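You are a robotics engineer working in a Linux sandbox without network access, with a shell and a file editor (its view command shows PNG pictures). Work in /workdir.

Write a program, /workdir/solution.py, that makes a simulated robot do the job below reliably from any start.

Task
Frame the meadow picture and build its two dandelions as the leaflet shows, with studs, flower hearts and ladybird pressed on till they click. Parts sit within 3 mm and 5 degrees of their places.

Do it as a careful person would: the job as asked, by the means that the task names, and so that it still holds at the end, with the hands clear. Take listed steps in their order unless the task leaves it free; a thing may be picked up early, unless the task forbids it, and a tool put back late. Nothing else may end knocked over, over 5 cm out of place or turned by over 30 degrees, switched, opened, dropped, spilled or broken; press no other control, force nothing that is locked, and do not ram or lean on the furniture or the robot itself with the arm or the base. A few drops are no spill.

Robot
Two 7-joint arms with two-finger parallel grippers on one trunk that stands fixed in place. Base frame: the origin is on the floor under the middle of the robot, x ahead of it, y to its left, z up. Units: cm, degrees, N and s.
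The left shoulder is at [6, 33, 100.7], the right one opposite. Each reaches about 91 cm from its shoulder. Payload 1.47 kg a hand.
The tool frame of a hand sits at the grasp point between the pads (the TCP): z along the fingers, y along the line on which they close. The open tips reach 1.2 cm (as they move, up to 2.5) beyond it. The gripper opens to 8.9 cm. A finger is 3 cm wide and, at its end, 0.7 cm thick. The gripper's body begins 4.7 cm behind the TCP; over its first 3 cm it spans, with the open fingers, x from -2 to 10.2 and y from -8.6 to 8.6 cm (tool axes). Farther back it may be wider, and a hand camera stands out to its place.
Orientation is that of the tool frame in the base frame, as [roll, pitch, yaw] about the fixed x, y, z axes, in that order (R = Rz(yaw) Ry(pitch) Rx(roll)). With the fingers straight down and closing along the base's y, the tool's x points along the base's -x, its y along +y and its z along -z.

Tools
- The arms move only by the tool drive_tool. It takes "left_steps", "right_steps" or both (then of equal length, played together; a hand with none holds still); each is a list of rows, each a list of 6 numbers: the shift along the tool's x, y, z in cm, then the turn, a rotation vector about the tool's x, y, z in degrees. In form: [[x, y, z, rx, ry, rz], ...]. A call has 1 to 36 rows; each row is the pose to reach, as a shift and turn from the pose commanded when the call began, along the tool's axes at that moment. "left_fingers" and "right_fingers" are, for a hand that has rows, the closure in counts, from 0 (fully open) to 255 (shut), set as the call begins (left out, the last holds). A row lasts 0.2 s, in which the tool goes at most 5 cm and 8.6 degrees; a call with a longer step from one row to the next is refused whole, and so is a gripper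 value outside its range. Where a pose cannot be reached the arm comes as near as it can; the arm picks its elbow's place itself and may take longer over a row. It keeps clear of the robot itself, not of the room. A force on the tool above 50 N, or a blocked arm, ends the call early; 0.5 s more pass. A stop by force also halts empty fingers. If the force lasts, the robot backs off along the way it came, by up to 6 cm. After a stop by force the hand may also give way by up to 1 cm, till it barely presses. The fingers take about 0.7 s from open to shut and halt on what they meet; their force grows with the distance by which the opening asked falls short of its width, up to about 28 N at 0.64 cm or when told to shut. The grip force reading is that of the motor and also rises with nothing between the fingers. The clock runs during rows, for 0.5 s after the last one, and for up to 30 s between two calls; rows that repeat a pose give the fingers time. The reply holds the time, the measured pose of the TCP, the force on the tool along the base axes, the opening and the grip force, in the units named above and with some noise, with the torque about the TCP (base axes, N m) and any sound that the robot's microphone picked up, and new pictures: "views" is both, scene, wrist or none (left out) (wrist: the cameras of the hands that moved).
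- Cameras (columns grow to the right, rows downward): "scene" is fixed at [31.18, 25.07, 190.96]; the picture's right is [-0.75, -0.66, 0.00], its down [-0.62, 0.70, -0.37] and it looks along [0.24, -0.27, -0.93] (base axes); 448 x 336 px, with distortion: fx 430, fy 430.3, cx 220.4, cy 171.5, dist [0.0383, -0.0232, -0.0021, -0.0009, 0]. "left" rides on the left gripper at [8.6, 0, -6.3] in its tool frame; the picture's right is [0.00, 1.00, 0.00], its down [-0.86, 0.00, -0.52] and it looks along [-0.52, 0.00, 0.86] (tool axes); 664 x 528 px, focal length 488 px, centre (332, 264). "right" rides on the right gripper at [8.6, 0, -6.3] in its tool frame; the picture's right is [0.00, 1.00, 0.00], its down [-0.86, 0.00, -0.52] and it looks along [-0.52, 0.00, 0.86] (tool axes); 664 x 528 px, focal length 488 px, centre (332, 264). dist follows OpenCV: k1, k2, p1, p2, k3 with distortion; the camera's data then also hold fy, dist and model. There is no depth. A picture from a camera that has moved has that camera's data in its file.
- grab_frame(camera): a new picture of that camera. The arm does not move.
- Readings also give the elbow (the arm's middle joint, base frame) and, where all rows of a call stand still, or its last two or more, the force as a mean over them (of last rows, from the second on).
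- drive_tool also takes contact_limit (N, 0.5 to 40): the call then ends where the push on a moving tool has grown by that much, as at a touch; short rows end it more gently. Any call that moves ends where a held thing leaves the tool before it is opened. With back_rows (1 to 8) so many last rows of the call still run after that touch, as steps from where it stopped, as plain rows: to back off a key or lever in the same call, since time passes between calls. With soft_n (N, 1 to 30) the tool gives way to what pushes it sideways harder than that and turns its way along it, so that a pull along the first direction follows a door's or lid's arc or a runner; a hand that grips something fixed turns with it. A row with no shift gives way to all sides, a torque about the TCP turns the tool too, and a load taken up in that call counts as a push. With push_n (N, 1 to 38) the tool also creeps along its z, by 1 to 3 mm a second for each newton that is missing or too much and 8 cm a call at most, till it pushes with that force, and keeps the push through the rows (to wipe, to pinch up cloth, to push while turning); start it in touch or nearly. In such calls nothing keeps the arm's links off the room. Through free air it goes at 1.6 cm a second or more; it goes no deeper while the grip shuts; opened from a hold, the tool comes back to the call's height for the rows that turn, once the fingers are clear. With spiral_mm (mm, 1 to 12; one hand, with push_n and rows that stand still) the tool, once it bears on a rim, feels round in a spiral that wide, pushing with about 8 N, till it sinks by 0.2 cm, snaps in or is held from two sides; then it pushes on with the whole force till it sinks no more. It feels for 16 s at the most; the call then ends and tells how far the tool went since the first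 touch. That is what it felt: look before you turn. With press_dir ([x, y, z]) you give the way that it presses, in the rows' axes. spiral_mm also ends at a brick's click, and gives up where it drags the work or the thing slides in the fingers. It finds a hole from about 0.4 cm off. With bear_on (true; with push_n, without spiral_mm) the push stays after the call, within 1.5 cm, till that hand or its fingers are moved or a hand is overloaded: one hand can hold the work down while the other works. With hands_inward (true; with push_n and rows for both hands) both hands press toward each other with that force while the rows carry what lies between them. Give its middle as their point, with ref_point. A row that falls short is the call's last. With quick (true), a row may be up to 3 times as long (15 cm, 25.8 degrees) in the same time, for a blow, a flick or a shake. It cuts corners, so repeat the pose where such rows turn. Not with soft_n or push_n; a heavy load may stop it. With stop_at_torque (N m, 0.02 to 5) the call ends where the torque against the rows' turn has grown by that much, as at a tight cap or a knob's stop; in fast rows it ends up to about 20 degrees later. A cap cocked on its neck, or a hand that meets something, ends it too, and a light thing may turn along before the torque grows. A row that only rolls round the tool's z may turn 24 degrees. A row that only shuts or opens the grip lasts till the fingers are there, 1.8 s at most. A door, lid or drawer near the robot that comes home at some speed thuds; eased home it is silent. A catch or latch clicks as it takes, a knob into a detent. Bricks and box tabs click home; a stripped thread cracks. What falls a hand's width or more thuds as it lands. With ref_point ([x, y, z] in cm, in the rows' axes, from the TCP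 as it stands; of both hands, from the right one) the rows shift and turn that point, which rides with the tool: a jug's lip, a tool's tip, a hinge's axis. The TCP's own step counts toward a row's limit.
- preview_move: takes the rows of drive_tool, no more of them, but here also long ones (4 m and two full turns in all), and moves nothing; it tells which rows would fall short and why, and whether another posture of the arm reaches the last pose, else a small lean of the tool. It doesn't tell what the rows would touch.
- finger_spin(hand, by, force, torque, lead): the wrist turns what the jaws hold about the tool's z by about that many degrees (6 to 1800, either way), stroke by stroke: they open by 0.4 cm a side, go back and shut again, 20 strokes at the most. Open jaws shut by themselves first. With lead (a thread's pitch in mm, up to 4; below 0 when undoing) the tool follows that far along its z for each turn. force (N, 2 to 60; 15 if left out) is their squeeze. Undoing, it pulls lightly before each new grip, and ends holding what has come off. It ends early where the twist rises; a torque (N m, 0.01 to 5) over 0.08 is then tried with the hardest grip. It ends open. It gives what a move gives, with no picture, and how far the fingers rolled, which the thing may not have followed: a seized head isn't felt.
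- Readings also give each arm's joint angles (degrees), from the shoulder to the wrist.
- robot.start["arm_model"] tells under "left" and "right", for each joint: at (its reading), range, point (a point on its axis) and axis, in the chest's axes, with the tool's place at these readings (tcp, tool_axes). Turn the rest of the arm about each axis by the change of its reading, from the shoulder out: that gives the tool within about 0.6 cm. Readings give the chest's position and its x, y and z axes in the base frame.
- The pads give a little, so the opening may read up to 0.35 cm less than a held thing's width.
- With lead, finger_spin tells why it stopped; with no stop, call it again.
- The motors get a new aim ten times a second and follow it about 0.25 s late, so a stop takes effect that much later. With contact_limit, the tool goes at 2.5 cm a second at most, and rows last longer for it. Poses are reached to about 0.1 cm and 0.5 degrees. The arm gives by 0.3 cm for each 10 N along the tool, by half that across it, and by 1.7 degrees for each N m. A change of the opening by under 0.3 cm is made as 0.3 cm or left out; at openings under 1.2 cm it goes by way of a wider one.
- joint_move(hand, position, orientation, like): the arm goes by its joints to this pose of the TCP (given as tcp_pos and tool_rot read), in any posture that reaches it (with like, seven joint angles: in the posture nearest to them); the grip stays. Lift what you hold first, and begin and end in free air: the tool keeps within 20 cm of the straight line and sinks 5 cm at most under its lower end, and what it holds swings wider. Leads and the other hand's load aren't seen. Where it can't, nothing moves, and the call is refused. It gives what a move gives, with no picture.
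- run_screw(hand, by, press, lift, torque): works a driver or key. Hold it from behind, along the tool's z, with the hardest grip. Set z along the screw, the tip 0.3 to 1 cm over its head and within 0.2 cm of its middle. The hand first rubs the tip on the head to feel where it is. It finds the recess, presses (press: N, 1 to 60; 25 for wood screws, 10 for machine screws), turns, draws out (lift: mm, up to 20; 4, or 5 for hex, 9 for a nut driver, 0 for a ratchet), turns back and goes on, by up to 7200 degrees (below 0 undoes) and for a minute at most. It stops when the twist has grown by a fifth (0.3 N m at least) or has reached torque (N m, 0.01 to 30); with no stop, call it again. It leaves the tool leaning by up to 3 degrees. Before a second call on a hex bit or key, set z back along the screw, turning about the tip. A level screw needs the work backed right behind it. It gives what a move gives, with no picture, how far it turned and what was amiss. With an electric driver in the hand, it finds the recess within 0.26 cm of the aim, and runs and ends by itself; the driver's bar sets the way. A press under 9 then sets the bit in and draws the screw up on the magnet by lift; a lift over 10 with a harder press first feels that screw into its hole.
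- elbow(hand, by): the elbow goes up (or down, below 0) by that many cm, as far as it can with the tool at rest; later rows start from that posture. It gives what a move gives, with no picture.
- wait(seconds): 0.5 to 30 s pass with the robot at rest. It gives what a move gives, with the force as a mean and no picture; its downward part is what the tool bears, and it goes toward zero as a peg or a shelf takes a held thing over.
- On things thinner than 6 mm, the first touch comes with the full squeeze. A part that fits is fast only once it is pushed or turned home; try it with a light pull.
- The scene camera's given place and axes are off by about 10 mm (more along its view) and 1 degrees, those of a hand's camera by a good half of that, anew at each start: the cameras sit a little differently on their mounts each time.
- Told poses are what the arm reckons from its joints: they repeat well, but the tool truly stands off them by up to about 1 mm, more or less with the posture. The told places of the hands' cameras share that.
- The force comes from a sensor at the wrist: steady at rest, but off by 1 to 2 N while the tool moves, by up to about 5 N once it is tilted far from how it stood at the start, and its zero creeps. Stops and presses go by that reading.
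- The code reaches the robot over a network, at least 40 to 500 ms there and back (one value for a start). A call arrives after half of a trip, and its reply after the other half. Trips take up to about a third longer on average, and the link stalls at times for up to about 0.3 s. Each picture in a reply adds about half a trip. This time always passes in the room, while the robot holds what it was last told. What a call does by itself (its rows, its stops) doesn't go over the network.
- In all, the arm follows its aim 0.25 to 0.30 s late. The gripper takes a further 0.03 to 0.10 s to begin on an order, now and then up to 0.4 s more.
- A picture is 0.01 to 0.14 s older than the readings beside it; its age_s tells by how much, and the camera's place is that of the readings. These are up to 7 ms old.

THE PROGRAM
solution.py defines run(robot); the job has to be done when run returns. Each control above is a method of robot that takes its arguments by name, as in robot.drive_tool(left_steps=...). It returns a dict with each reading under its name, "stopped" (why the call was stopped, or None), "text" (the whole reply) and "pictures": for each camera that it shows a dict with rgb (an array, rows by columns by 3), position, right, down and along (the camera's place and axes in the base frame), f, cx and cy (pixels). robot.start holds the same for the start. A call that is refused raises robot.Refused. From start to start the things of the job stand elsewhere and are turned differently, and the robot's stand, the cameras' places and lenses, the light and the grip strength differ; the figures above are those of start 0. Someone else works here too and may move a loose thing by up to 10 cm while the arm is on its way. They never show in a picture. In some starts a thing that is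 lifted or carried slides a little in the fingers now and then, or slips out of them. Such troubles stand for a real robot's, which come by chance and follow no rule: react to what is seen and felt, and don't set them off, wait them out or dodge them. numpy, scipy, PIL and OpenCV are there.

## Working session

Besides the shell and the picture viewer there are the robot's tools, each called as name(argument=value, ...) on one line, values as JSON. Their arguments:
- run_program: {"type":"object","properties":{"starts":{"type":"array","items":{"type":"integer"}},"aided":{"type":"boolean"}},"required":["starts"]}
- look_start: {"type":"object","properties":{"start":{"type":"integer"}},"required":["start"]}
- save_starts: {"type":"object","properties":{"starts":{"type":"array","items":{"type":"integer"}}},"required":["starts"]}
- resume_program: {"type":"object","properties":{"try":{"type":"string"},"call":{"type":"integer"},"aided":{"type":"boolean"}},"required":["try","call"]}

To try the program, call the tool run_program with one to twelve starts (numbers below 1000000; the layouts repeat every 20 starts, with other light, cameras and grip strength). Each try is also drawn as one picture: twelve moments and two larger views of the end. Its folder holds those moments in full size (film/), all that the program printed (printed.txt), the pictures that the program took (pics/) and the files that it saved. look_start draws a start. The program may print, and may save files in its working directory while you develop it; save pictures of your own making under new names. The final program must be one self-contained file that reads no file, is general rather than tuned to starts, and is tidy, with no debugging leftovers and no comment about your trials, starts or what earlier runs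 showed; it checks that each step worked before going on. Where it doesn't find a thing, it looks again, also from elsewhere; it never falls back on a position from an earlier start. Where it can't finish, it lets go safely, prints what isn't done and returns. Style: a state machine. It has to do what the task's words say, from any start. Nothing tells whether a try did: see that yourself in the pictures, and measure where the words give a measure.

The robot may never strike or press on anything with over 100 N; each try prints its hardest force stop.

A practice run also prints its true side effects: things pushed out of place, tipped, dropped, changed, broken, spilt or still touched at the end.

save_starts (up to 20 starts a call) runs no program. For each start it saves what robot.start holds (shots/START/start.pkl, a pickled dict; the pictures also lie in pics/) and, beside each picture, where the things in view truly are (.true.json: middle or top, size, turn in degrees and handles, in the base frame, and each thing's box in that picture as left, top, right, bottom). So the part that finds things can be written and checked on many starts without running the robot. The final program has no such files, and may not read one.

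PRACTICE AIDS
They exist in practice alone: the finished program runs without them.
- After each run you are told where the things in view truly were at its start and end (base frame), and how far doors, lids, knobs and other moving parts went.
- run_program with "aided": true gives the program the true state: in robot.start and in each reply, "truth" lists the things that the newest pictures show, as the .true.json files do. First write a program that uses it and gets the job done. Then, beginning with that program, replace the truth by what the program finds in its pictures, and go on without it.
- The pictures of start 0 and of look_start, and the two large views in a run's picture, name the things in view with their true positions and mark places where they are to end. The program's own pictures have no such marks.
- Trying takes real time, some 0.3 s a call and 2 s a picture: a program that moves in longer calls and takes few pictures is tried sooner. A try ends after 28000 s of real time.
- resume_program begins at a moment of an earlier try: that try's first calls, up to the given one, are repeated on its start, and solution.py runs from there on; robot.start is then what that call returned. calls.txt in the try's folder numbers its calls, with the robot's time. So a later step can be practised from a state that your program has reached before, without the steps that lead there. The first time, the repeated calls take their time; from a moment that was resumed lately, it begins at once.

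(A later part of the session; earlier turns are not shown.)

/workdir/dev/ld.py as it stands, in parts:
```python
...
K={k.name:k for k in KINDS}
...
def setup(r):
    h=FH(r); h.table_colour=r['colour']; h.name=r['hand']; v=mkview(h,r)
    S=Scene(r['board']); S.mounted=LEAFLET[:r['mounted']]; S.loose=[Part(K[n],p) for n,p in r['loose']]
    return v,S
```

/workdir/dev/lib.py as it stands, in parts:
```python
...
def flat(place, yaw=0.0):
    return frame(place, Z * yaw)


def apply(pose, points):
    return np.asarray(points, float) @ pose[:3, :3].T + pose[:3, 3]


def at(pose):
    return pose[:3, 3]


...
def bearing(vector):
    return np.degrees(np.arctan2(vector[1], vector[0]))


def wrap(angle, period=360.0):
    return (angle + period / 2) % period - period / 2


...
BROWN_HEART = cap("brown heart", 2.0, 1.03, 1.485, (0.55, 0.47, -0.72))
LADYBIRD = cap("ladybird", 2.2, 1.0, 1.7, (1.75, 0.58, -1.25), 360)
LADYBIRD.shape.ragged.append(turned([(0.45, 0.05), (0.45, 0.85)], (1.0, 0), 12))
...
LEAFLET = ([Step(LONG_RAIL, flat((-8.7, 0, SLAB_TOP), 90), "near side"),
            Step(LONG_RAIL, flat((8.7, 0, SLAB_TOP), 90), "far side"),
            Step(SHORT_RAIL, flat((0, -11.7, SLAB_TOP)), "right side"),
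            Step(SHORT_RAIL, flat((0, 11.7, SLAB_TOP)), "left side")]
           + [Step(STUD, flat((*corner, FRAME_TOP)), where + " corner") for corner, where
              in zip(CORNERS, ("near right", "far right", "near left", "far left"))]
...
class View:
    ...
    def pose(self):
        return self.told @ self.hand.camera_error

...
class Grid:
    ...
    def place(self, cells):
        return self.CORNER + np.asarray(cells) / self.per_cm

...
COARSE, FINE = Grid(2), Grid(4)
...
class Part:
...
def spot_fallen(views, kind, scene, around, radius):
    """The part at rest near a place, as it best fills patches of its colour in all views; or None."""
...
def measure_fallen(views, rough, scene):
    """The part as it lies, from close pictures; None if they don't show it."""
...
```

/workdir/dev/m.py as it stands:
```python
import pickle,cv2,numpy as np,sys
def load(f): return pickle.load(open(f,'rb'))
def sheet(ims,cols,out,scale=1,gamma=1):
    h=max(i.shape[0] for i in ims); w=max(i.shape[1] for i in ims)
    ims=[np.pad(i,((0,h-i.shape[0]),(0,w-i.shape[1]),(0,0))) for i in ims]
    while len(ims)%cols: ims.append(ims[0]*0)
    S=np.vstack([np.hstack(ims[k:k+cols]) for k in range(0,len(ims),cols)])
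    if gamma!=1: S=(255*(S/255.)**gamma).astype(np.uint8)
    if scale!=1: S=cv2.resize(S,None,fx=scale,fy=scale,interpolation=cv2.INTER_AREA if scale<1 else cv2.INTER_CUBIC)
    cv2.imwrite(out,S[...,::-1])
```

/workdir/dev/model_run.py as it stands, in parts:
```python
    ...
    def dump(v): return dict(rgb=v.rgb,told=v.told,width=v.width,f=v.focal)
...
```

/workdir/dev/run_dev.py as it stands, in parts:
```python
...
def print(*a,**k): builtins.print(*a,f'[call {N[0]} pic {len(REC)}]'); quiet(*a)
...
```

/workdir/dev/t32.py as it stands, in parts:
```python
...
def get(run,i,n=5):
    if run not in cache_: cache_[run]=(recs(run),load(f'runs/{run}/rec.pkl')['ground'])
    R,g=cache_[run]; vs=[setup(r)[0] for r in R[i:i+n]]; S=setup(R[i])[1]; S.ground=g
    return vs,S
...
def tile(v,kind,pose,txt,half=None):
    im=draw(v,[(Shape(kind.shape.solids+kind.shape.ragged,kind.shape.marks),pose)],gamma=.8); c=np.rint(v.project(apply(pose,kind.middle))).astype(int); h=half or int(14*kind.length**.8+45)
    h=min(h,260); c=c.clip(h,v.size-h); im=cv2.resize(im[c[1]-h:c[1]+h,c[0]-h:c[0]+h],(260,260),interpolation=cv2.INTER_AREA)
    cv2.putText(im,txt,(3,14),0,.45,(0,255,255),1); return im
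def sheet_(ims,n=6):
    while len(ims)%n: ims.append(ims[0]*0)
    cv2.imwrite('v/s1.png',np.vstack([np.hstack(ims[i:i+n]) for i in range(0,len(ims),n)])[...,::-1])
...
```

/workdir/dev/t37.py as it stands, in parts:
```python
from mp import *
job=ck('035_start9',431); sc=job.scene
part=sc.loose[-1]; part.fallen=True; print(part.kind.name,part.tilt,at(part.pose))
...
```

```bash
cd /workdir && cat dev/t32.py; cat > dev/t38.py <<'E'
from ld import *
for f in sorted(glob.glob('runs/035_start*/samples.pkl')):
    for s in load(f):
        t=s['truth']; print(f.split('/')[1],s['far'],s['near'],s['kind'],np.round(s['place'][:2],1),t['centre'],t.get('tilt'),t['yaw'],t['size'])
E
python3 dev/t38.py; python3 - <<'E'
import pickle
s=pickle.load(open('/workdir/runs/035_start7/samples.pkl','rb'))
print(s[0]['truth'])
E
```

```text
from ld import *
import lib
lib.log=lambda *a: a[0] in('way','ribs') and print('      ',np.round(np.array(a[1],float),2).tolist())
S_=[('027_start14',0,'stud',180),('027_start14',5,'yellow wide ring',90),('027_start14',10,'white wide ring',0),('027_start14',15,'orange small ring',0),('027_start14',20,'grey small ring',0),('027_start14',25,'yellow heart',180),
('029_start15',3,'short rail',90),('029_start15',10,'long rail',90),('029_start15',18,'brown heart',90),('029_start15',25,'stud',180),('029_start15',32,'orange small ring',0)]
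cache_={}
def get(run,i,n=5):
    if run not in cache_: cache_[run]=(recs(run),load(f'runs/{run}/rec.pkl')['ground'])
    R,g=cache_[run]; vs=[setup(r)[0] for r in R[i:i+n]]; S=setup(R[i])[1]; S.ground=g
    return vs,S
def aim(v,z=74):
    d=v.pose[:3,:3]@[0,-.06,1]; return at(v.pose)+d*(z-at(v.pose)[2])/d[2]
def tile(v,kind,pose,txt,half=None):
    im=draw(v,[(Shape(kind.shape.solids+kind.shape.ragged,kind.shape.marks),pose)],gamma=.8); c=np.rint(v.project(apply(pose,kind.middle))).astype(int); h=half or int(14*kind.length**.8+45)
    h=min(h,260); c=c.clip(h,v.size-h); im=cv2.resize(im[c[1]-h:c[1]+h,c[0]-h:c[0]+h],(260,260),interpolation=cv2.INTER_AREA)
    cv2.putText(im,txt,(3,14),0,.45,(0,255,255),1); return im
def sheet_(ims,n=6):
    while len(ims)%n: ims.append(ims[0]*0)
    cv2.imwrite('v/s1.png',np.vstack([np.hstack(ims[i:i+n]) for i in range(0,len(ims),n)])[...,::-1])
if __name__=='__main__':
    ims=[]
    for run,i,name,tilt in S_:
        vs,S=get(run,i); kind=K[name]; t=time.time()
        p,s=spot_fallen(vs[:2],kind,S,aim(vs[0]),30); p=p.pose; t1=time.time()-t
        q,s2=spot_fallen(vs[2:],kind,S,apply(p,kind.middle),3); z=apply(q.pose,kind.middle)[2]
        s3=0; q=edges_turned_up(vs[2:],q,S.things(),S.heights()) if kind.shape.solids else ring_turned_up(vs[2:],q,S.things())
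        print(name,tilt,'%.2f'%s,apply(p,kind.middle).round(1),'%.2f %.1f %.3f'%(s2,z,s3),apply(q,kind.middle).round(1),'tilt %.0f'%norm(lean_of(q)),'%.1fs %.1f'%(t1,time.time()-t))
        ims+=[tile(v,kind,q,name) for v in vs[2:]]
    sheet_(ims)
035_start11 (30, 32) (32, 35) long rail [61.7 -4.2] [62.2, -4.1, 77.4] 9 -123.0 [26.0, 2.6, 1.8]
035_start11 (37, 39) (39, 42) short rail [ 61.  -22.5] [61.2, -23.6, 75.7] 11 25.0 [20.0, 2.6, 1.8]
035_start11 (44, 46) (46, 49) stud [ 67.2 -10.8] [68.6, -10.8, 76.4] 0 0.0 [1.9, 1.9, 1.4]
035_start11 (51, 53) (53, 56) brown heart [63.7  2.9] [60.2, 3.7, 75.9] 0 -156.0 [2.0, 2.0, 1.5]
035_start11 (58, 60) (60, 63) grey small ring [62.6  4.4] [63.1, 4.3, 75.6] 0 -96.0 [3.3, 3.3, 0.9]
035_start11 (69, 71) (71, 74) white wide ring [59.1 -2.2] [58.9, -2.5, 77.4] 0 132.0 [4.7, 4.7, 0.9]
035_start11 (76, 78) (78, 81) calyx [59.1 -7.1] [65.9, -3.2, 78.6] 5 74.0 [5.5, 5.5, 0.9]
035_start11 (83, 85) (85, 88) stud [63.5 -8.2] [64.2, -7.8, 76.4] 0 -46.0 [1.9, 1.9, 1.4]
035_start13 (40, 42) (42, 45) short rail [ 57.7 -14.8] [57.3, -16.1, 74.9] 0 -10.0 [20.0, 2.6, 1.8]
035_start13 (47, 49) (49, 52) calyx [53.3  9. ] [55.1, 8.9, 76.9] 17 118.0 [5.5, 5.5, 0.9]
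035_start13 (54, 56) (56, 59) white wide ring [59.9 -4.3] [60.6, -4.5, 76.1] 0 -46.0 [4.7, 4.7, 0.9]
035_start13 (61, 63) (63, 66) stud [62.3 -5.2] [62.4, -4.7, 77.3] 0 106.0 [1.9, 1.9, 1.4]
035_start13 (68, 70) (70, 73) orange small ring [60.2  3.9] [60.3, 3.5, 76.1] 0 -101.0 [3.3, 3.3, 0.9]
035_start13 (75, 77) (77, 80) grey small ring [50.1 15.9] [50.6, 18.0, 75.7] 90 32.0 [3.3, 3.3, 0.9]
035_start13 (82, 84) (84, 87) stud [56.1 -0. ] [57.2, -0.2, 76.4] 0 9.0 [1.9, 1.9, 1.4]
035_start13 (96, 98) (98, 101) calyx [58.7 -7.9] [58.7, -8.2, 77.4] 7 -105.0 [5.5, 5.5, 0.9]
035_start14 (33, 35) (35, 38) short rail [53.3 -3.3] [53.4, -3.4, 77.9] 0 19.0 [20.0, 2.6, 1.8]
035_start14 (40, 42) (42, 45) short rail [59.5 -4.6] [61.6, -5.0, 78.0] 14 -54.0 [20.0, 2.6, 1.8]
035_start14 (48, 50) (50, 53) calyx [63.9 19.8] [64.7, 20.2, 74.4] 0 -26.0 [5.5, 5.5, 0.9]
035_start14 (55, 57) (57, 60) white wide ring [56.3 -2.7] [57.1, -6.1, 76.7] 15 59.0 [4.7, 4.7, 0.9]
035_start14 (62, 64) (64, 67) stud [45.  -3.6] [44.3, 0.4, 74.7] 0 -96.0 [1.9, 1.9, 1.4]
035_start14 (69, 71) (71, 74) grey small ring [55.3 -8.6] [58.4, -13.1, 75.0] 158 -49.0 [3.3, 3.3, 0.9]
035_start14 (76, 78) (78, 81) stud [60.  -5.4] [61.5, -5.3, 79.7] 14 179.0 [1.9, 1.9, 1.4]
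035_start14 (83, 85) (85, 88) yellow heart [64.2  6.8] [66.4, 7.2, 76.5] 180 109.0 [2.0, 2.0, 1.5]
035_start14 (90, 92) (92, 95) yellow wide ring [64.8  8.8] [65.0, 10.0, 76.1] 0 -62.0 [4.7, 4.7, 0.9]
035_start15 (43, 45) (45, 48) short rail [59.2  8.2] [60.1, 10.2, 77.5] 93 148.0 [20.0, 2.6, 1.8]
035_start15 (50, 52) (52, 55) stud [52.3  5.1] [53.3, 5.7, 76.4] 0 18.0 [1.9, 1.9, 1.4]
035_start15 (57, 59) (59, 62) stud [ 47.2 -18.9] [58.0, -12.4, 74.9] 90 -172.0 [1.9, 1.9, 1.4]
035_start15 (64, 66) (66, 69) stud [ 53.5 -13.8] [55.4, -13.0, 74.7] 180 -126.0 [1.9, 1.9, 1.4]
035_start15 (71, 73) (73, 76) calyx [61.4 -5.8] [62.1, -5.9, 76.1] 0 -99.0 [5.5, 5.5, 0.9]
035_start15 (78, 80) (80, 83) grey small ring [53.4 15.4] [56.3, 17.4, 74.4] 180 120.0 [3.3, 3.3, 0.9]
035_start15 (85, 87) (87, 90) orange small ring [62.8 13.3] [62.9, 13.1, 75.9] 10 -144.0 [3.3, 3.3, 0.9]
035_start15 (92, 94) (94, 97) stud [52.6  0.8] [53.5, 0.7, 76.4] 0 87.0 [1.9, 1.9, 1.4]
035_start15 (100, 102) (102, 105) white wide ring [66.2 -0.3] [65.8, -0.3, 77.1] 24 152.0 [4.7, 4.7, 0.9]
035_start18 (75, 77) (77, 80) yellow wide ring [62.7  7.4] [64.6, 11.2, 74.4] 180 118.0 [4.7, 4.7, 0.9]
035_start18 (82, 84) (84, 87) white wide ring [48.6 10.9] [49.4, 10.9, 74.4] 0 111.0 [4.7, 4.7, 0.9]
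035_start18 (89, 91) (91, 94) yellow heart [53.5 18.4] [69.8, 17.9, 74.7] 0 -115.0 [2.0, 2.0, 1.5]
035_start18 (96, 98) (98, 101) grey small ring [58.7  0.2] [59.3, 0.4, 77.0] 0 2.0 [3.3, 3.3, 0.9]
035_start18 (104, 106) (106, 109) orange small ring [56.6 -2.5] [57.9, -3.6, 77.0] 0 -103.0 [3.3, 3.3, 0.9]
035_start18 (111, 113) (113, 116) brown heart [63.3 -5.7] [63.3, -5.7, 77.7] 0 -9.0 [2.0, 2.0, 1.5]
035_start7 (28, 30) (30, 33) long rail [46.9  0.1] [46.9, -0.3, 74.9] 0 90.0 [26.0, 2.6, 1.8]
035_start7 (35, 37) (37, 40) short rail [ 68.  -15.8] [66.8, -14.6, 76.4] 10 -127.0 [20.0, 2.6, 1.8]
035_start7 (42, 44) (44, 47) short rail [ 46.7 -16.8] [46.4, -16.6, 75.9] 8 85.0 [20.0, 2.6, 1.8]
035_start7 (49, 51) (51, 54) calyx [54.  19.6] [54.0, 19.4, 75.3] 0 -71.0 [5.5, 5.5, 0.9]
035_start7 (56, 58) (58, 61) stud [53.2 -4.7] [53.6, -4.2, 77.7] 0 -21.0 [1.9, 1.9, 1.4]
035_start7 (63, 65) (65, 68) grey small ring [54.9 -5.1] [55.5, -6.5, 76.8] 28 131.0 [3.3, 3.3, 0.9]
035_start7 (70, 72) (72, 75) stud [ 51.8 -15.2] [49.4, -15.1, 74.7] 180 179.0 [1.9, 1.9, 1.4]
035_start7 (77, 79) (79, 82) brown heart [59.4  4. ] [64.1, 5.8, 76.5] 180 -11.0 [2.0, 2.0, 1.5]
035_start7 (84, 86) (86, 89) yellow heart [48.2 20. ] [48.8, 20.5, 74.7] 0 -131.0 [2.0, 2.0, 1.5]
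035_start8 (38, 40) (40, 43) short rail [62.   7.5] [62.1, 9.9, 78.3] 90 173.0 [20.0, 2.6, 1.8]
035_start8 (45, 47) (47, 50) orange small ring [62.9  2. ] [62.9, 1.7, 76.1] 0 115.0 [3.3, 3.3, 0.9]
035_start8 (60, 62) (62, 65) white wide ring [62.4  9.8] [62.4, 9.7, 80.0] 0 176.0 [4.7, 4.7, 0.9]
035_start8 (67, 69) (69, 72) grey small ring [70.2 12.7] [70.4, 11.9, 77.9] 19 -6.0 [3.3, 3.3, 0.9]
035_start8 (74, 76) (76, 79) stud [ 46.4 -13.6] [47.3, -16.6, 74.7] 180 156.0 [1.9, 1.9, 1.4]
035_start8 (81, 83) (83, 86) brown heart [55.6 15. ] [56.3, 14.0, 75.9] 0 -61.0 [2.0, 2.0, 1.5]
035_start8 (89, 91) (91, 94) yellow wide ring [59.8 17.2] [60.3, 17.3, 74.4] 0 -39.0 [4.7, 4.7, 0.9]
035_start8 (96, 98) (98, 101) calyx [69.3 11.7] [68.1, 16.9, 75.5] 23 150.0 [5.5, 5.5, 0.9]
{'name': 'long frame rail', 'centre': [46.9, -0.3, 74.9], 'size': [26.0, 2.6, 1.8], 'yaw': 90.0, 'tilt': 0, 'foot_top_z': [74.0, 75.8]}
```

```bash
cd /workdir && for d in runs/0*; do if [ -f $d/solution.py ] && ! grep -q "CHANCE\|_choose0\|SLIP" $d/solution.py; then if grep -q "left the tool\|no longer held" $d/printed.txt 2>/dev/null; then echo "== $d"; grep -h "left the tool\|no longer held\|LOST\|FOUND" $d/printed.txt | grep -v "^ *#" | cut -c1-150 | head -8; fi; fi; done 2>/dev/null | head -150
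```

```text
== runs/018_start0
MOUNT: stopped in row 1 (left hand): the held thing left the tool; the commanded pose is now the measured one
== runs/023_start0
INSERT: stopped in row 4 (left hand): the held thing left the tool; the commanded pose is now the measured one [call 79 pic 23]
FIND_LOST | call 81 pic 23 t 228  [call 81 pic 23]
    LOST [58.08, -3.68, 83.32] long rail [call 81 pic 23]
RELAY: stopped in row 3 (left hand): the held thing left the tool; the commanded pose is now the measured one [call 186 pic 47]
FIND_LOST | call 188 pic 47 t 577  [call 188 pic 47]
    LOST [58.25, 7.21, 83.96] long rail [call 188 pic 47]
== runs/023_start9
ALIGN: stopped (right hand): the held thing left the tool; the commanded pose is now the measured one [call 237 pic 62]
FIND_LOST | call 239 pic 62 t 703  [call 239 pic 62]
    LOST [61.73, -22.54, 84.25] short rail [call 239 pic 62]
INSERT: the short rail is no longer held [call 266 pic 70]
FIND_LOST | call 268 pic 70 t 770  [call 268 pic 70]
    LOST [56.0, -15.06, 83.36] short rail [call 268 pic 70]
== runs/025_start15
FIND_LOST | call 122 pic 32 t 314  [call 122 pic 32]
    LOST [55.98, 40.98, 74.03] long rail [call 122 pic 32]
ALIGN: stopped in row 4 (right hand): the held thing left the tool; the commanded pose is now the measured one [call 245 pic 60]
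FIND_LOST | call 247 pic 60 t 582  [call 247 pic 60]
    LOST [53.99, -31.41, 80.81] stud [call 247 pic 60]
== runs/025_start16
ALIGN: stopped in row 4 (left hand): the held thing left the tool; the commanded pose is now the measured one [call 103 pic 30]
FIND_LOST | call 105 pic 30 t 264  [call 105 pic 30]
    LOST [41.24, 5.32, 80.72] long rail [call 105 pic 30]
== runs/025_start17
ALIGN: stopped in row 4 (left hand): the held thing left the tool; the commanded pose is now the measured one [call 80 pic 24]
FIND_LOST | call 82 pic 24 t 226  [call 82 pic 24]
    LOST [52.92, -6.79, 80.84] long rail [call 82 pic 24]
FIND_LOST | call 132 pic 35 t 337  [call 132 pic 35]
    LOST [46.04, -8.52, 74.0] long rail [call 132 pic 35]
ALIGN: stopped in row 4 (right hand): the held thing left the tool; the commanded pose is now the measured one [call 166 pic 43]
FIND_LOST | call 168 pic 43 t 417  [call 168 pic 43]
    LOST [67.05, -32.69, 80.72] short rail [call 168 pic 43]
== runs/025_start19
ALIGN: stopped in row 4 (left hand): the held thing left the tool; the commanded pose is now the measured one [call 76 pic 23]
FIND_LOST | call 78 pic 23 t 183  [call 78 pic 23]
    LOST [52.03, -9.83, 80.38] long rail [call 78 pic 23]
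== runs/030_start14
ALIGN: stopped in row 4 (right hand): the held thing left the tool; the commanded pose is now the measured one [call 187 pic 2]
    LOST [41.25, -15.75, 80.82] stud [call 189 pic 2]
    FOUND [42.42, -16.06, 74.82] 179.13 True [('corner stud', [42.4, -16.1, 74.7], 180)] stud [call 201 pic 7]
    LOST [41.98, -13.04, 74.02] stud [call 220 pic 7]
    FOUND [41.61, -12.13, 74.81] 179.55 True [('corner stud', [41.6, -12.1, 74.7], 180)] stud [call 238 pic 12]
    LOST [42.0, -12.97, 74.02] stud [call 257 pic 12]
    FOUND [41.58, -12.19, 74.81] 177.97 True [('corner stud', [41.6, -12.2, 74.7], 180)] stud [call 275 pic 17]
RELAY: stopped in row 4 (left hand): the held thing left the tool; the commanded pose is now the measured one [call 289 pic 17]
== runs/032_start14
    LOST [48.37, -11.94, 82.96] stud [call 192 pic 2]
    FOUND [46.25, -15.15, 75.02] 89.88 True [('corner stud', [46.3, -15.1, 74.9], 90)] stud [call 204 pic 7]
RELAY: stopped (right hand): the held thing left the tool; the commanded pose is now the measured one [call 215 pic 7]
    LOST [44.07, -12.98, 80.83] stud [call 217 pic 7]
    FOUND [42.77, -19.68, 74.72] 0.0 False [('corner stud', [42.8, -19.7, 74.7], 0)] stud [call 232 pic 12]
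    LOST [70.32, -11.31, 83.17] stud [call 268 pic 19]
    FOUND [61.96, -15.84, 74.94] 132.65 True [('corner stud', [62.0, -15.8, 74.8], 135)] stud [call 280 pic 24]
    LOST [60.01, -27.01, 74.02] stud [call 295 pic 24]
== runs/033_start0
ALIGN: stopped in row 4 (right hand): the held thing left the tool; the commanded pose is now the measured one [call 183 pic 46]
    LOST [76.09, -31.04, 80.9] short rail [call 185 pic 46]
    FOUND [75.11, -33.71, 74.92] 0.0 False [] short rail [call 199 pic 51]
== runs/033_start12
ALIGN: stopped in row 4 (right hand): the held thing left the tool; the commanded pose is now the measured one [call 105 pic 27]
    LOST [46.9, -17.45, 80.82] long rail [call 107 pic 27]
    FOUND [47.09, -15.98, 74.93] 0.0 False [('long frame rail', [47.1, -17.4, 74.9], 0)] long rail [call 125 pic 32]
== runs/033_start16
ALIGN: stopped (right hand): the held thing left the tool; the commanded pose is now the measured one [call 214 pic 56]
    LOST [46.94, -18.48, 80.84] stud [call 216 pic 56]
    FOUND [45.12, -13.23, 74.74] 0.0 False [('corner stud', [45.1, -13.2, 74.7], 0)] stud [call 228 pic 61]
```

```bash
cd /workdir && cat > dev/mkset.py <<'E'
from ld import *
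out=[]
for f in sorted(glob.glob('runs/035_start*/samples.pkl')):
    run=f.split('/')[1]; R=load(f'runs/{run}/rec.pkl')['views']
    for s in load(f):
        out.append(dict(id=f"{run[9:]}:{s['far'][0]}",kind=s['kind'],far=R[slice(*s['far'])],near=R[slice(*s['near'])],place=s['place'],truth=s['truth'],ground=s['ground']))
def extra(run,i,kind,truth=None):
    rec=load(f'runs/{run}/rec.pkl'); R=rec['views']; v=None
    for r in R[i:i+5]:
        if r['rgb'].ndim==3: r['rgb']=cv2.imencode('.png',r['rgb'])[1]
    r=R[i]; P=r['told']@r['err']; d=P[:3,:3]@[0,-.06,1]; place=at(P)+d*(74-at(P)[2])/d[2]
    r=R[i+2]; P=r['told']@r['err']; d=P[:3,:3]@[0,-.06,1]; aim=at(P)+d*(75-at(P)[2])/d[2]
    T=[t for n,tt in rec.get('truth',[]) if i<=n<=i+5 for t in (tt['things'] if isinstance(tt,dict) else tt)]
    word={'ladybird':'ladyb'}.get(kind,kind.split()[-1]); known=[apply(p,K[n].middle) for n,p in R[i]['loose']]+[apply(R[i]['board']@s.seat,s.kind.middle) for s in LEAFLET[:R[i]['mounted']]]
    t=min([t for t in T if word in t['name'] and abs(max(t['size'])-K[kind].length)<.4 and min(norm(t['centre']-q) for q in known)>.7],key=lambda t:norm(t['centre']-aim),default=truth)
    print(run,i,kind,place.round(1),aim.round(1),t)
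    if t: out.append(dict(id=f'{run[:3]}_{run[9:]}:{i}',kind=kind,far=R[i:i+2],near=R[i+2:i+5],place=place,truth=t,ground=np.packbits(rec['ground'])))
for a in [('033_start0',46,'short rail',dict(centre=[75.11,-33.71,74.9],tilt=0,yaw=None)),('033_start12',27,'long rail'),('033_start16',56,'stud'),('029_start15',3,'short rail'),('029_start15',10,'long rail'),('029_start15',18,'brown heart'),('029_start15',25,'stud'),('029_start15',32,'orange small ring'),
  ('027_start14',0,'stud'),('027_start14',5,'yellow wide ring'),('027_start14',10,'white wide ring'),('027_start14',15,'orange small ring'),('027_start14',20,'grey small ring'),('027_start14',25,'yellow heart'),
  ('034_start1',43,'short rail'),('034_start3',41,'short rail'),('034_start4',44,'long rail'),('034_start2',146,'brown heart'),('035_start9',65,'stud'),('035_start9',95,'stud')]:
    try: extra(*a)
    except Exception as e: print(a,repr(e))
pickle.dump(out,open('dev/fallen.pkl','wb')); print(len(out))
E
python3 dev/mkset.py; grep -h "LOST\|FOUND" runs/034_start*/printed.txt | cut -c1-170; ls -la dev/fallen.pkl
```

```text
033_start0 46 short rail [ 76.3 -30.9  74. ] [ 75.8 -31.3  75. ] {'name': 'short frame rail', 'centre': [75.7, -31.2, 74.9], 'size': [20.0, 2.6, 1.8], 'yaw': 79.0, 'tilt': 0, 'foot_top_z': [74.0, 75.8]}
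033_start12 27 long rail [ 46.3 -17.2  74. ] [ 47.8 -16.2  75. ] {'name': 'long frame rail', 'centre': [47.1, -17.4, 74.9], 'size': [26.0, 2.6, 1.8], 'yaw': -90.0, 'tilt': 0, 'foot_top_z': [74.0, 75.8]}
033_start16 56 stud [ 46.4 -18.9  74. ] [ 45.1 -12.6  75. ] {'name': 'corner stud', 'centre': [45.1, -13.2, 74.7], 'size': [1.9, 1.9, 1.4], 'yaw': 94.0, 'tilt': 0, 'foot_top_z': [74.0, 75.4]}
029_start15 3 short rail [ 43.7 -22.7  74. ] [ 44.2 -22.8  75. ] {'name': 'short frame rail', 'centre': [44.1, -23.0, 75.3], 'size': [20.0, 2.6, 1.8], 'yaw': -90.0, 'tilt': 90, 'foot_top_z': [74.0, 76.6]}
029_start15 10 long rail [43.5 50.8 74. ] [43.7 51.2 75. ] {'name': 'long frame rail', 'centre': [43.9, 51.0, 75.3], 'size': [26.0, 2.6, 1.8], 'yaw': -90.0, 'tilt': 90, 'foot_top_z': [74.0, 76.6]}
029_start15 18 brown heart [46.4 21.2 74. ] [46.1 21.  75. ] {'name': 'flower heart', 'centre': [46.3, 20.7, 75.0], 'size': [2.0, 2.0, 1.5], 'yaw': -118.0, 'tilt': 90, 'foot_top_z': [73.7, 76.2]}
029_start15 25 stud [ 68.4 -23.2  74. ] [ 66.1 -23.3  75. ] {'name': 'corner stud', 'centre': [66.1, -23.6, 74.7], 'size': [1.9, 1.9, 1.4], 'yaw': 105.0, 'tilt': 180, 'foot_top_z': [74.0, 75.4]}
029_start15 32 orange small ring [55.7 23.1 74. ] [56.3 24.1 75. ] {'name': 'small petal ring', 'centre': [56.4, 23.3, 74.4], 'size': [3.3, 3.3, 0.9], 'yaw': 165.0, 'tilt': 0, 'foot_top_z': [74.0, 74.9]}
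027_start14 0 stud [39.9 -6.7 74. ] [40.4 -8.8 75. ] {'name': 'corner stud', 'centre': [40.2, -8.9, 74.7], 'size': [1.9, 1.9, 1.4], 'yaw': 167.0, 'tilt': 180, 'foot_top_z': [74.0, 75.4]}
027_start14 5 yellow wide ring [69.9 25.2 74. ] [70.7 24.8 75. ] {'name': 'wide petal ring', 'centre': [70.2, 25.4, 76.4], 'size': [4.7, 4.7, 0.9], 'yaw': 105.0, 'tilt': 90, 'foot_top_z': [73.0, 79.7]}
027_start14 10 white wide ring [43.7 39.3 74. ] [43.2 38.9 75. ] {'name': 'wide petal ring', 'centre': [43.3, 38.6, 74.4], 'size': [4.7, 4.7, 0.9], 'yaw': 133.0, 'tilt': 0, 'foot_top_z': [74.0, 74.9]}
027_start14 15 orange small ring [73.8 39.  74. ] [74.  38.7 75. ] {'name': 'small petal ring', 'centre': [74.0, 38.3, 74.4], 'size': [3.3, 3.3, 0.9], 'yaw': -61.0, 'tilt': 0, 'foot_top_z': [74.0, 74.9]}
027_start14 20 grey small ring [69.9 45.1 74. ] [70.1 44.2 75. ] {'name': 'small petal ring', 'centre': [70.2, 43.8, 74.4], 'size': [3.3, 3.3, 0.9], 'yaw': -130.0, 'tilt': 0, 'foot_top_z': [74.0, 74.9]}
027_start14 25 yellow heart [59.8 21.3 74. ] [60.1 19.1 75. ] {'name': 'flower heart', 'centre': [60.0, 18.9, 74.7], 'size': [2.0, 2.0, 1.5], 'yaw': -74.0, 'tilt': 180, 'foot_top_z': [74.0, 75.5]}
034_start1 43 short rail [ 59.6 -10.9  74. ] [56.1 -4.2 75. ] {'name': 'short frame rail', 'centre': [59.1, -9.6, 77.6], 'size': [20.0, 2.6, 1.8], 'yaw': 180.0, 'tilt': 5, 'foot_top_z': [76.1, 79.1]}
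034_start3 41 short rail [ 78.1 -34.5  74. ] [ 82.4 -32.9  75. ] {'name': 'short frame rail', 'centre': [79.2, -31.9, 74.9], 'size': [20.0, 2.6, 1.8], 'yaw': -22.0, 'tilt': 0, 'foot_top_z': [74.0, 75.8]}
034_start4 44 long rail [ 65.9 -28.8  74. ] [ 66.7 -22.2  75. ] {'name': 'long frame rail', 'centre': [68.4, -21.7, 74.9], 'size': [26.0, 2.6, 1.8], 'yaw': 156.0, 'tilt': 180, 'foot_top_z': [74.0, 75.8]}
034_start2 146 brown heart [65.7 22.9 74. ] [65.9 22.8 75. ] {'name': 'flower heart', 'centre': [65.9, 23.0, 74.7], 'size': [2.0, 2.0, 1.5], 'yaw': -3.0, 'tilt': 0, 'foot_top_z': [74.0, 75.5]}
035_start9 65 stud [ 45.1 -39.2  74. ] [ 41.3 -38.3  75. ] {'name': 'corner stud', 'centre': [40.6, -38.4, 74.7], 'size': [1.9, 1.9, 1.4], 'yaw': -41.0, 'tilt': 180, 'foot_top_z': [74.0, 75.4]}
035_start9 95 stud [ 39.5 -43.2  74. ] [ 40.  -43.7  75. ] {'name': 'corner stud', 'centre': [40.2, -42.8, 74.9], 'size': [1.9, 1.9, 1.4], 'yaw': -16.0, 'tilt': 86, 'foot_top_z': [73.6, 76.2]}
77
    LOST [59.04, -11.59, 80.79] short rail [call 171 pic 43]
    LOST [72.09, 24.92, 80.86] calyx [call 341 pic 79]
    FOUND [72.3, 24.62, 74.45] 0.0 False [('calyx', [72.4, 24.6, 74.4], 0)] calyx [call 355 pic 84]
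    LOST [60.94, 26.32, 80.77] yellow wide ring [call 387 pic 90]
    FOUND [61.25, 26.58, 74.45] 0.0 False [('wide petal ring', [61.3, 26.6, 74.4], 0)] yellow wide ring [call 400 pic 95]
    LOST [67.66, 8.96, 80.85] brown heart [call 515 pic 121]
    FOUND [65.7, 24.27, 74.91] 134.49 True [('flower heart', [65.7, 24.3, 74.9], 134)] brown heart [call 527 pic 126]
    LOST [66.02, 23.03, 74.0] brown heart [call 542 pic 126]
    FOUND [65.69, 23.54, 74.37] 178.12 True [('flower heart', [65.7, 23.6, 74.7], 0)] brown heart [call 557 pic 131]
    LOST [66.05, 23.04, 74.0] brown heart [call 572 pic 131]
    FOUND [65.64, 23.24, 75.02] 89.58 True [('flower heart', [65.6, 23.3, 75.0], 90)] brown heart [call 587 pic 136]
    LOST [66.0, 23.04, 74.0] brown heart [call 602 pic 136]
    FOUND [65.72, 23.26, 74.34] 178.8 True [('flower heart', [65.7, 23.3, 74.7], 0)] brown heart [call 617 pic 141]
    LOST [65.99, 23.02, 74.0] brown heart [call 632 pic 141]
    FOUND [65.17, 23.04, 75.0] 90.0 True [('flower heart', [65.2, 23.1, 75.0], 90)] brown heart [call 647 pic 146]
    LOST [65.99, 23.01, 74.0] brown heart [call 662 pic 146]
    FOUND [65.93, 22.98, 74.39] 179.47 True [('flower heart', [65.9, 23.0, 74.7], 0)] brown heart [call 677 pic 151]
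    LOST [66.04, 22.94, 74.0] brown heart [call 692 pic 151]
    FOUND [66.71, 24.75, 74.87] 178.73 True [('flower heart', [66.7, 24.8, 74.8], 180)] brown heart [call 707 pic 156]
    LOST [66.02, 24.96, 74.0] brown heart [call 722 pic 156]
    FOUND [65.96, 24.94, 75.04] 91.36 True [('flower heart', [66.0, 25.0, 75.0], 90)] brown heart [call 737 pic 161]
    LOST [66.01, 24.97, 74.0] brown heart [call 752 pic 161]
    FOUND [65.73, 25.05, 74.36] 176.55 True [('flower heart', [65.7, 25.1, 74.7], 0)] brown heart [call 767 pic 166]
    LOST [66.0, 25.05, 74.0] brown heart [call 782 pic 166]
    FOUND [65.57, 25.29, 75.03] 89.65 True [('flower heart', [65.5, 25.3, 75.0], 90)] brown heart [call 797 pic 171]
    LOST [66.01, 24.99, 74.0] brown heart [call 812 pic 171]
    FOUND [65.99, 24.92, 74.38] 177.76 True [('flower heart', [66.0, 24.9, 74.7], 0)] brown heart [call 827 pic 176]
    LOST [66.01, 24.97, 74.0] brown heart [call 842 pic 176]
    FOUND [65.42, 25.08, 75.02] 90.28 True [('flower heart', [65.4, 25.1, 75.0], 90)] brown heart [call 857 pic 181]
    LOST [66.02, 25.01, 74.0] brown heart [call 872 pic 181]
    FOUND [66.1, 25.02, 74.37] 177.12 True [('flower heart', [66.1, 25.0, 74.7], 0)] brown heart [call 887 pic 186]
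    LOST [66.01, 25.0, 74.0] brown heart [call 902 pic 186]
    FOUND [65.97, 25.43, 75.03] 88.12 True [('flower heart', [66.0, 25.5, 75.0], 86)] brown heart [call 917 pic 191]
    LOST [66.03, 25.01, 74.0] brown heart [call 932 pic 191]
    FOUND [66.12, 24.89, 74.37] 178.87 True [('flower heart', [66.1, 24.9, 74.7], 0)] brown heart [call 947 pic 196]
    LOST [65.97, 25.06, 74.0] brown heart [call 962 pic 196]
    FOUND [65.58, 25.39, 74.98] 89.34 True [('flower heart', [65.6, 25.4, 75.0], 90)] brown heart [call 977 pic 201]
    LOST [65.97, 25.03, 74.0] brown heart [call 992 pic 201]
    FOUND [66.0, 25.01, 74.35] 178.46 True [('flower heart', [66.0, 25.0, 74.7], 0)] brown heart [call 1007 pic 206]
    LOST [78.62, -33.98, 80.77] short rail [call 159 pic 41]
    LOST [43.75, 28.59, 80.85] yellow wide ring [call 452 pic 108]
    FOUND [44.81, 28.77, 74.51] 0.0 False [('wide petal ring', [44.8, 28.7, 74.4], 0)] yellow wide ring [call 465 pic 113]
    LOST [41.83, 17.96, 80.87] yellow heart [call 546 pic 131]
    FOUND [41.84, 18.07, 74.8] 0.0 False [('flower heart', [41.9, 18.1, 74.7], 0)] yellow heart [call 558 pic 136]
    LOST [63.24, -0.55, 81.1] long rail [call 92 pic 25]
    FOUND [60.84, -1.42, 74.9] 179.48 True [('long frame rail', [60.9, -1.4, 74.9], 180)] long rail [call 108 pic 30]
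    LOST [65.64, -29.41, 80.9] long rail [call 222 pic 44]
    LOST [56.08, 40.94, 80.69] long rail [call 127 pic 33]
    FOUND [56.3, 41.13, 74.92] 0.0 False [('long frame rail', [56.3, 41.0, 74.9], 0)] long rail [call 145 pic 38]
    LOST [48.64, -13.75, 80.86] stud [call 225 pic 56]
    FOUND [51.69, -14.6, 74.8] 176.37 True [('corner stud', [51.7, -14.6, 74.7], 180)] stud [call 237 pic 61]
    LOST [45.97, -19.01, 74.03] stud [call 252 pic 61]
    FOUND [45.87, -19.04, 74.97] 90.19 True [('corner stud', [45.8, -19.1, 74.9], 90)] stud [call 267 pic 66]
    LOST [46.03, -19.0, 74.03] stud [call 282 pic 66]
    FOUND [45.99, -19.17, 74.73] 0.0 False [('corner stud', [46.0, -19.2, 74.7], 0)] stud [call 297 pic 71]
    LOST [45.99, -19.22, 80.79] stud [call 307 pic 73]
    FOUND [45.64, -10.25, 74.87] 133.09 True [('corner stud', [45.6, -10.3, 74.8], 133)] stud [call 319 pic 78]
    LOST [45.96, -17.04, 74.03] stud [call 334 pic 78]
    FOUND [45.51, -16.35, 74.73] 0.0 False [('corner stud', [45.5, -16.4, 74.7], 0)] stud [call 349 pic 83]
    LOST [59.22, 2.78, 80.85] calyx [call 507 pic 114]
    FOUND [60.0, 3.17, 78.03] 75.6 True [('calyx', [59.5, 2.6, 77.3], 4)] calyx [call 521 pic 119]
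    LOST [61.8, 9.44, 80.38] calyx [call 537 pic 119]
    FOUND [60.16, 11.91, 76.12] 54.84 True [('calyx', [60.2, 11.2, 74.4], 0)] calyx [call 550 pic 124]
    LOST [58.0, 16.95, 74.02] calyx [call 568 pic 124]
    FOUND [56.51, 19.16, 74.47] 0.0 False [('calyx', [56.5, 19.1, 74.4], 0)] calyx [call 582 pic 129]
    LOST [67.8, 19.98, 80.91] white wide ring [call 630 pic 139]
    FOUND [68.16, 20.57, 74.47] 0.0 False [('wide petal ring', [68.2, 20.4, 74.4], 0)] white wide ring [call 643 pic 144]
    LOST [56.92, 3.47, 80.81] grey small ring [call 694 pic 154]
    LOST [55.86, 1.23, 80.88] long rail [call 108 pic 28]
    FOUND [55.93, 0.83, 77.76] 5.09 True [('long frame rail', [56.0, 0.8, 77.7], 6)] long rail [call 124 pic 33]
    LOST [44.01, 1.06, 74.0] long rail [call 136 pic 33]
    FOUND [43.91, 1.1, 74.9] 0.0 False [('long frame rail', [44.1, 1.1, 74.9], 0)] long rail [call 170 pic 43]
    LOST [62.11, -23.14, 80.87] short rail [call 203 pic 50]
    FOUND [63.33, -20.62, 75.1] 178.04 True [('short frame rail', [63.4, -20.6, 74.9], 180)] short rail [call 217 pic 55]
    LOST [71.87, -38.13, 80.45] short rail [call 268 pic 62]
    FOUND [74.56, -36.13, 75.41] 176.21 True [('short frame rail', [74.6, -36.3, 74.9], 180)] short rail [call 282 pic 67]
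    LOST [59.91, -23.14, 80.81] stud [call 381 pic 84]
    FOUND [62.6, -23.36, 74.85] 132.91 True [('corner stud', [62.6, -23.4, 74.8], 133)] stud [call 393 pic 89]
    LOST [63.97, -22.98, 74.0] stud [call 408 pic 89]
    FOUND [63.52, -23.61, 74.7] 0.0 False [('corner stud', [63.6, -23.7, 74.7], 0)] stud [call 424 pic 94]
    LOST [58.12, -39.44, 80.82] ladybird [call 693 pic 149]
    FOUND [58.13, -39.91, 74.85] 0.0 False [('ladybird button', [58.2, -40.0, 74.8], 0)] ladybird [call 709 pic 154]
-rw-r--r-- 1 agent agent 192962912 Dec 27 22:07 dev/fallen.pkl
```

```bash
cd /workdir && python3 - <<'E'
import pickle,os
os.makedirs('dev/fs',exist_ok=True)
for i,s in enumerate(pickle.load(open('dev/fallen.pkl','rb'))): pickle.dump(s,open(f'dev/fs/{i:03d}.pkl','wb'))
os.remove('dev/fallen.pkl')
E
cat > dev/fe.py <<'E'
# fe.py MODE [ids]: evaluates the fallen-part finder
from t32 import *
import lib,multiprocessing as mpr
cv2.setNumThreads(1)
NOTE=[]
lib.log=lambda *a: NOTE.append(a[0]+' '+' '.join(str(np.round(np.array(x,float),2).tolist()) for x in a[1:]))
def sample_(i):
    s=load(f'dev/fs/{i:03d}.pkl')
    for r in s['far']+s['near']: r['rgb']=cv2.imdecode(r['rgb'],1)
    s['fv']=[setup(r)[0] for r in s['far']]; s['nv']=[setup(r)[0] for r in s['near']]
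    S=s['S']=setup(s['far'][0])[1]; S.ground=np.unpackbits(s['ground']).reshape(FINE.shape)>0; s['k']=K[s['kind']]; s['c']=np.array(s['truth']['centre'])
    return s
def err(s,p):
    if p is None: return 'None'.ljust(26),False
    k=s['k']; d=apply(p.pose,k.middle)-s['c']; t=s['truth']; dy=wrap(bearing(p.pose[:3,0])-t['yaw'],180) if k.is_rail else 0
    return '%4.1f dz %4.1f tilt %3.0f y%3.0f'%(norm(d[:2]),d[2],p.tilt,dy),(norm(d[:2]),abs(d[2]),abs(p.tilt-t['tilt']),abs(dy))
def one(a):
    mode,i=a; s=sample_(i); k,S=s['k'],s['S']; NOTE.clear(); t=time.time(); txt='%2d %-10s %-17s z%.1f t%3d |'%(i,s['id'],k.name,s['c'][2]-74,s['truth']['tilt']); ok=True; ims=[]
    if 'f' in mode:
        p=lib.spot_fallen(s['fv'],k,S,s['place'],.6*(k.length+30)); e,d=err(s,p); good=bool(d) and d[0]<(4 if k.is_rail else 2); ok&=good
        txt+=f" far {'ok ' if good else 'BAD'} {e} |"
        ims+=[tile(v,k,p.pose if p else flat(s['c']-k.middle,s['truth']['yaw']),f"{i} {k.name} {'' if p else 'none'}") for v in s['fv']]
    if 'n' in mode:
        rng=np.random.default_rng(i); rough=Part(k,flat(s['c']-k.middle+np.r_[rng.normal(size=2)*.7,0],s['truth']['yaw']+rng.normal()*5))
        p=lib.measure_fallen(s['nv'],rough,S); e,d=err(s,p); good=bool(d) and d[0]<(1.5 if k.is_rail else .4) and d[1]<.35 and d[2]<(8 if k.is_rail else 16) and d[3]<3; ok&=good
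        txt+=f" near {'ok ' if good else 'BAD'} {e} |"
        ims+=[tile(v,k,p.pose if p else flat(s['c']-k.middle,s['truth']['yaw']),f"{i} {k.name} {'' if p else 'none'}") for v in s['nv']]
    return ok,txt+' %.0fs '%(time.time()-t)+' ; '.join(NOTE),ims
if __name__=='__main__':
    mode=sys.argv[1]; ids=[int(a) for a in sys.argv[2:]] or range(len(glob.glob('dev/fs/*')))
    if 'R' in mode or 'C' in mode or 'O' in mode:
        def cls(i): k=K[load(f'dev/fs/{i:03d}.pkl')['kind']]; return 'R' if k.is_rail else 'C' if k.clicks else 'O'
        ids=[i for i in ids if cls(i) in mode]
    with mpr.Pool(2) as P: res=P.map(one,[(mode,i) for i in ids],1)
    show='a' in mode or len(sys.argv)>2
    for ok,txt,ims in res:
        if not ok or show: print(txt[:230])
    print(sum(r[0] for r in res),'of',len(res),'bad:',*[i for i,r in zip(ids,res) if not r[0]])
    ims=[im for ok,txt,ims in res if not ok or len(sys.argv)>2 for im in ims][:36]
    if ims: sheet_(ims,5 if 'f' in mode and 'n' in mode else 6)
E
export OMP_NUM_THREADS=1 OPENBLAS_NUM_THREADS=1; time python3 dev/fe.py f
```

```text
 0 11:30      long rail         z3.4 t  9 | far BAD None                       | 1s fallen 0.35 [63.68, -2.08, 77.42] 9.87
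 4 11:58      grey small ring   z1.6 t  0 | far BAD 16.3 dz  0.1 tilt  71 y  0 | 1s fallen 0.54 [79.04, 1.13, 75.72] 70.61
 5 11:69      white wide ring   z3.4 t  0 | far BAD 20.2 dz -1.1 tilt  66 y  0 | 1s fallen 0.57 [78.9, 0.17, 76.32] 65.79
 6 11:76      calyx             z4.6 t  5 | far BAD  3.7 dz  2.0 tilt  60 y  0 | 1s fallen 0.61 [62.59, -4.81, 80.57] 59.74
10 13:54      white wide ring   z2.1 t  0 | far BAD 19.5 dz  0.1 tilt  67 y  0 | 1s fallen 0.57 [79.73, -0.94, 76.23] 67.41
13 13:75      grey small ring   z1.7 t 90 | far BAD None                       | 1s fallen 0.29 [56.73, 4.09, 77.33] 82.12
17 14:40      short rail        z4.0 t 14 | far BAD None                       | 1s fallen 0.31 [34.34, 7.14, 75.46] 114.02
19 14:55      white wide ring   z2.7 t 15 | far BAD 17.6 dz -0.4 tilt  71 y  0 | 1s fallen 0.58 [74.36, -2.66, 76.33] 70.91
22 14:76      stud              z5.7 t 14 | far BAD None                       | 1s fallen 0.36 [61.56, -5.4, 79.8] 142.41
25 15:43      short rail        z3.5 t 93 | far BAD None                       | 1s fallen 0.35 [60.33, 10.38, 77.22] 75.79
33 15:100     white wide ring   z3.1 t 24 | far BAD 15.5 dz -1.0 tilt  60 y  0 | 1s fallen 0.51 [79.8, 6.28, 76.11] 60.42
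37 18:96      grey small ring   z3.0 t  0 | far BAD 16.1 dz -1.3 tilt  72 y  0 | 1s fallen 0.54 [74.79, 4.94, 75.74] 72.46
39 18:111     brown heart       z3.7 t  0 | far BAD None                       | 1s fallen 0.32 [63.22, -5.52, 78.23] 74.84
41 7:35       short rail        z2.4 t 10 | far BAD None                       | 1s fallen 0.36 [70.04, -1.97, 76.75] 86.27
45 7:63       grey small ring   z2.8 t 28 | far BAD 19.4 dz -1.3 tilt  50 y  0 | 1s fallen 0.53 [74.21, -11.67, 75.5] 50.5
49 8:38       short rail        z4.3 t 90 | far BAD None                       | 1s fallen 0.32 [61.29, 10.14, 79.11] 77.73
51 8:60       white wide ring   z6.0 t  0 | far BAD 13.1 dz -3.6 tilt  68 y  0 | 1s fallen 0.62 [75.14, 12.56, 76.37] 67.72
52 8:67       grey small ring   z3.9 t 19 | far BAD  4.6 dz -2.2 tilt  85 y  0 | 1s fallen 0.56 [75.01, 11.81, 75.72] 85.08
71 034_1:43   short rail        z3.6 t  5 | far BAD None                       | 1s fallen 0.37 [34.3, 0.85, 75.3] 118.49
58 of 77 bad: 0 4 5 6 10 13 17 19 22 25 33 37 39 41 45 49 51 52 71
real	0m29.088s
user	0m51.463s
sys	0m5.073s
```

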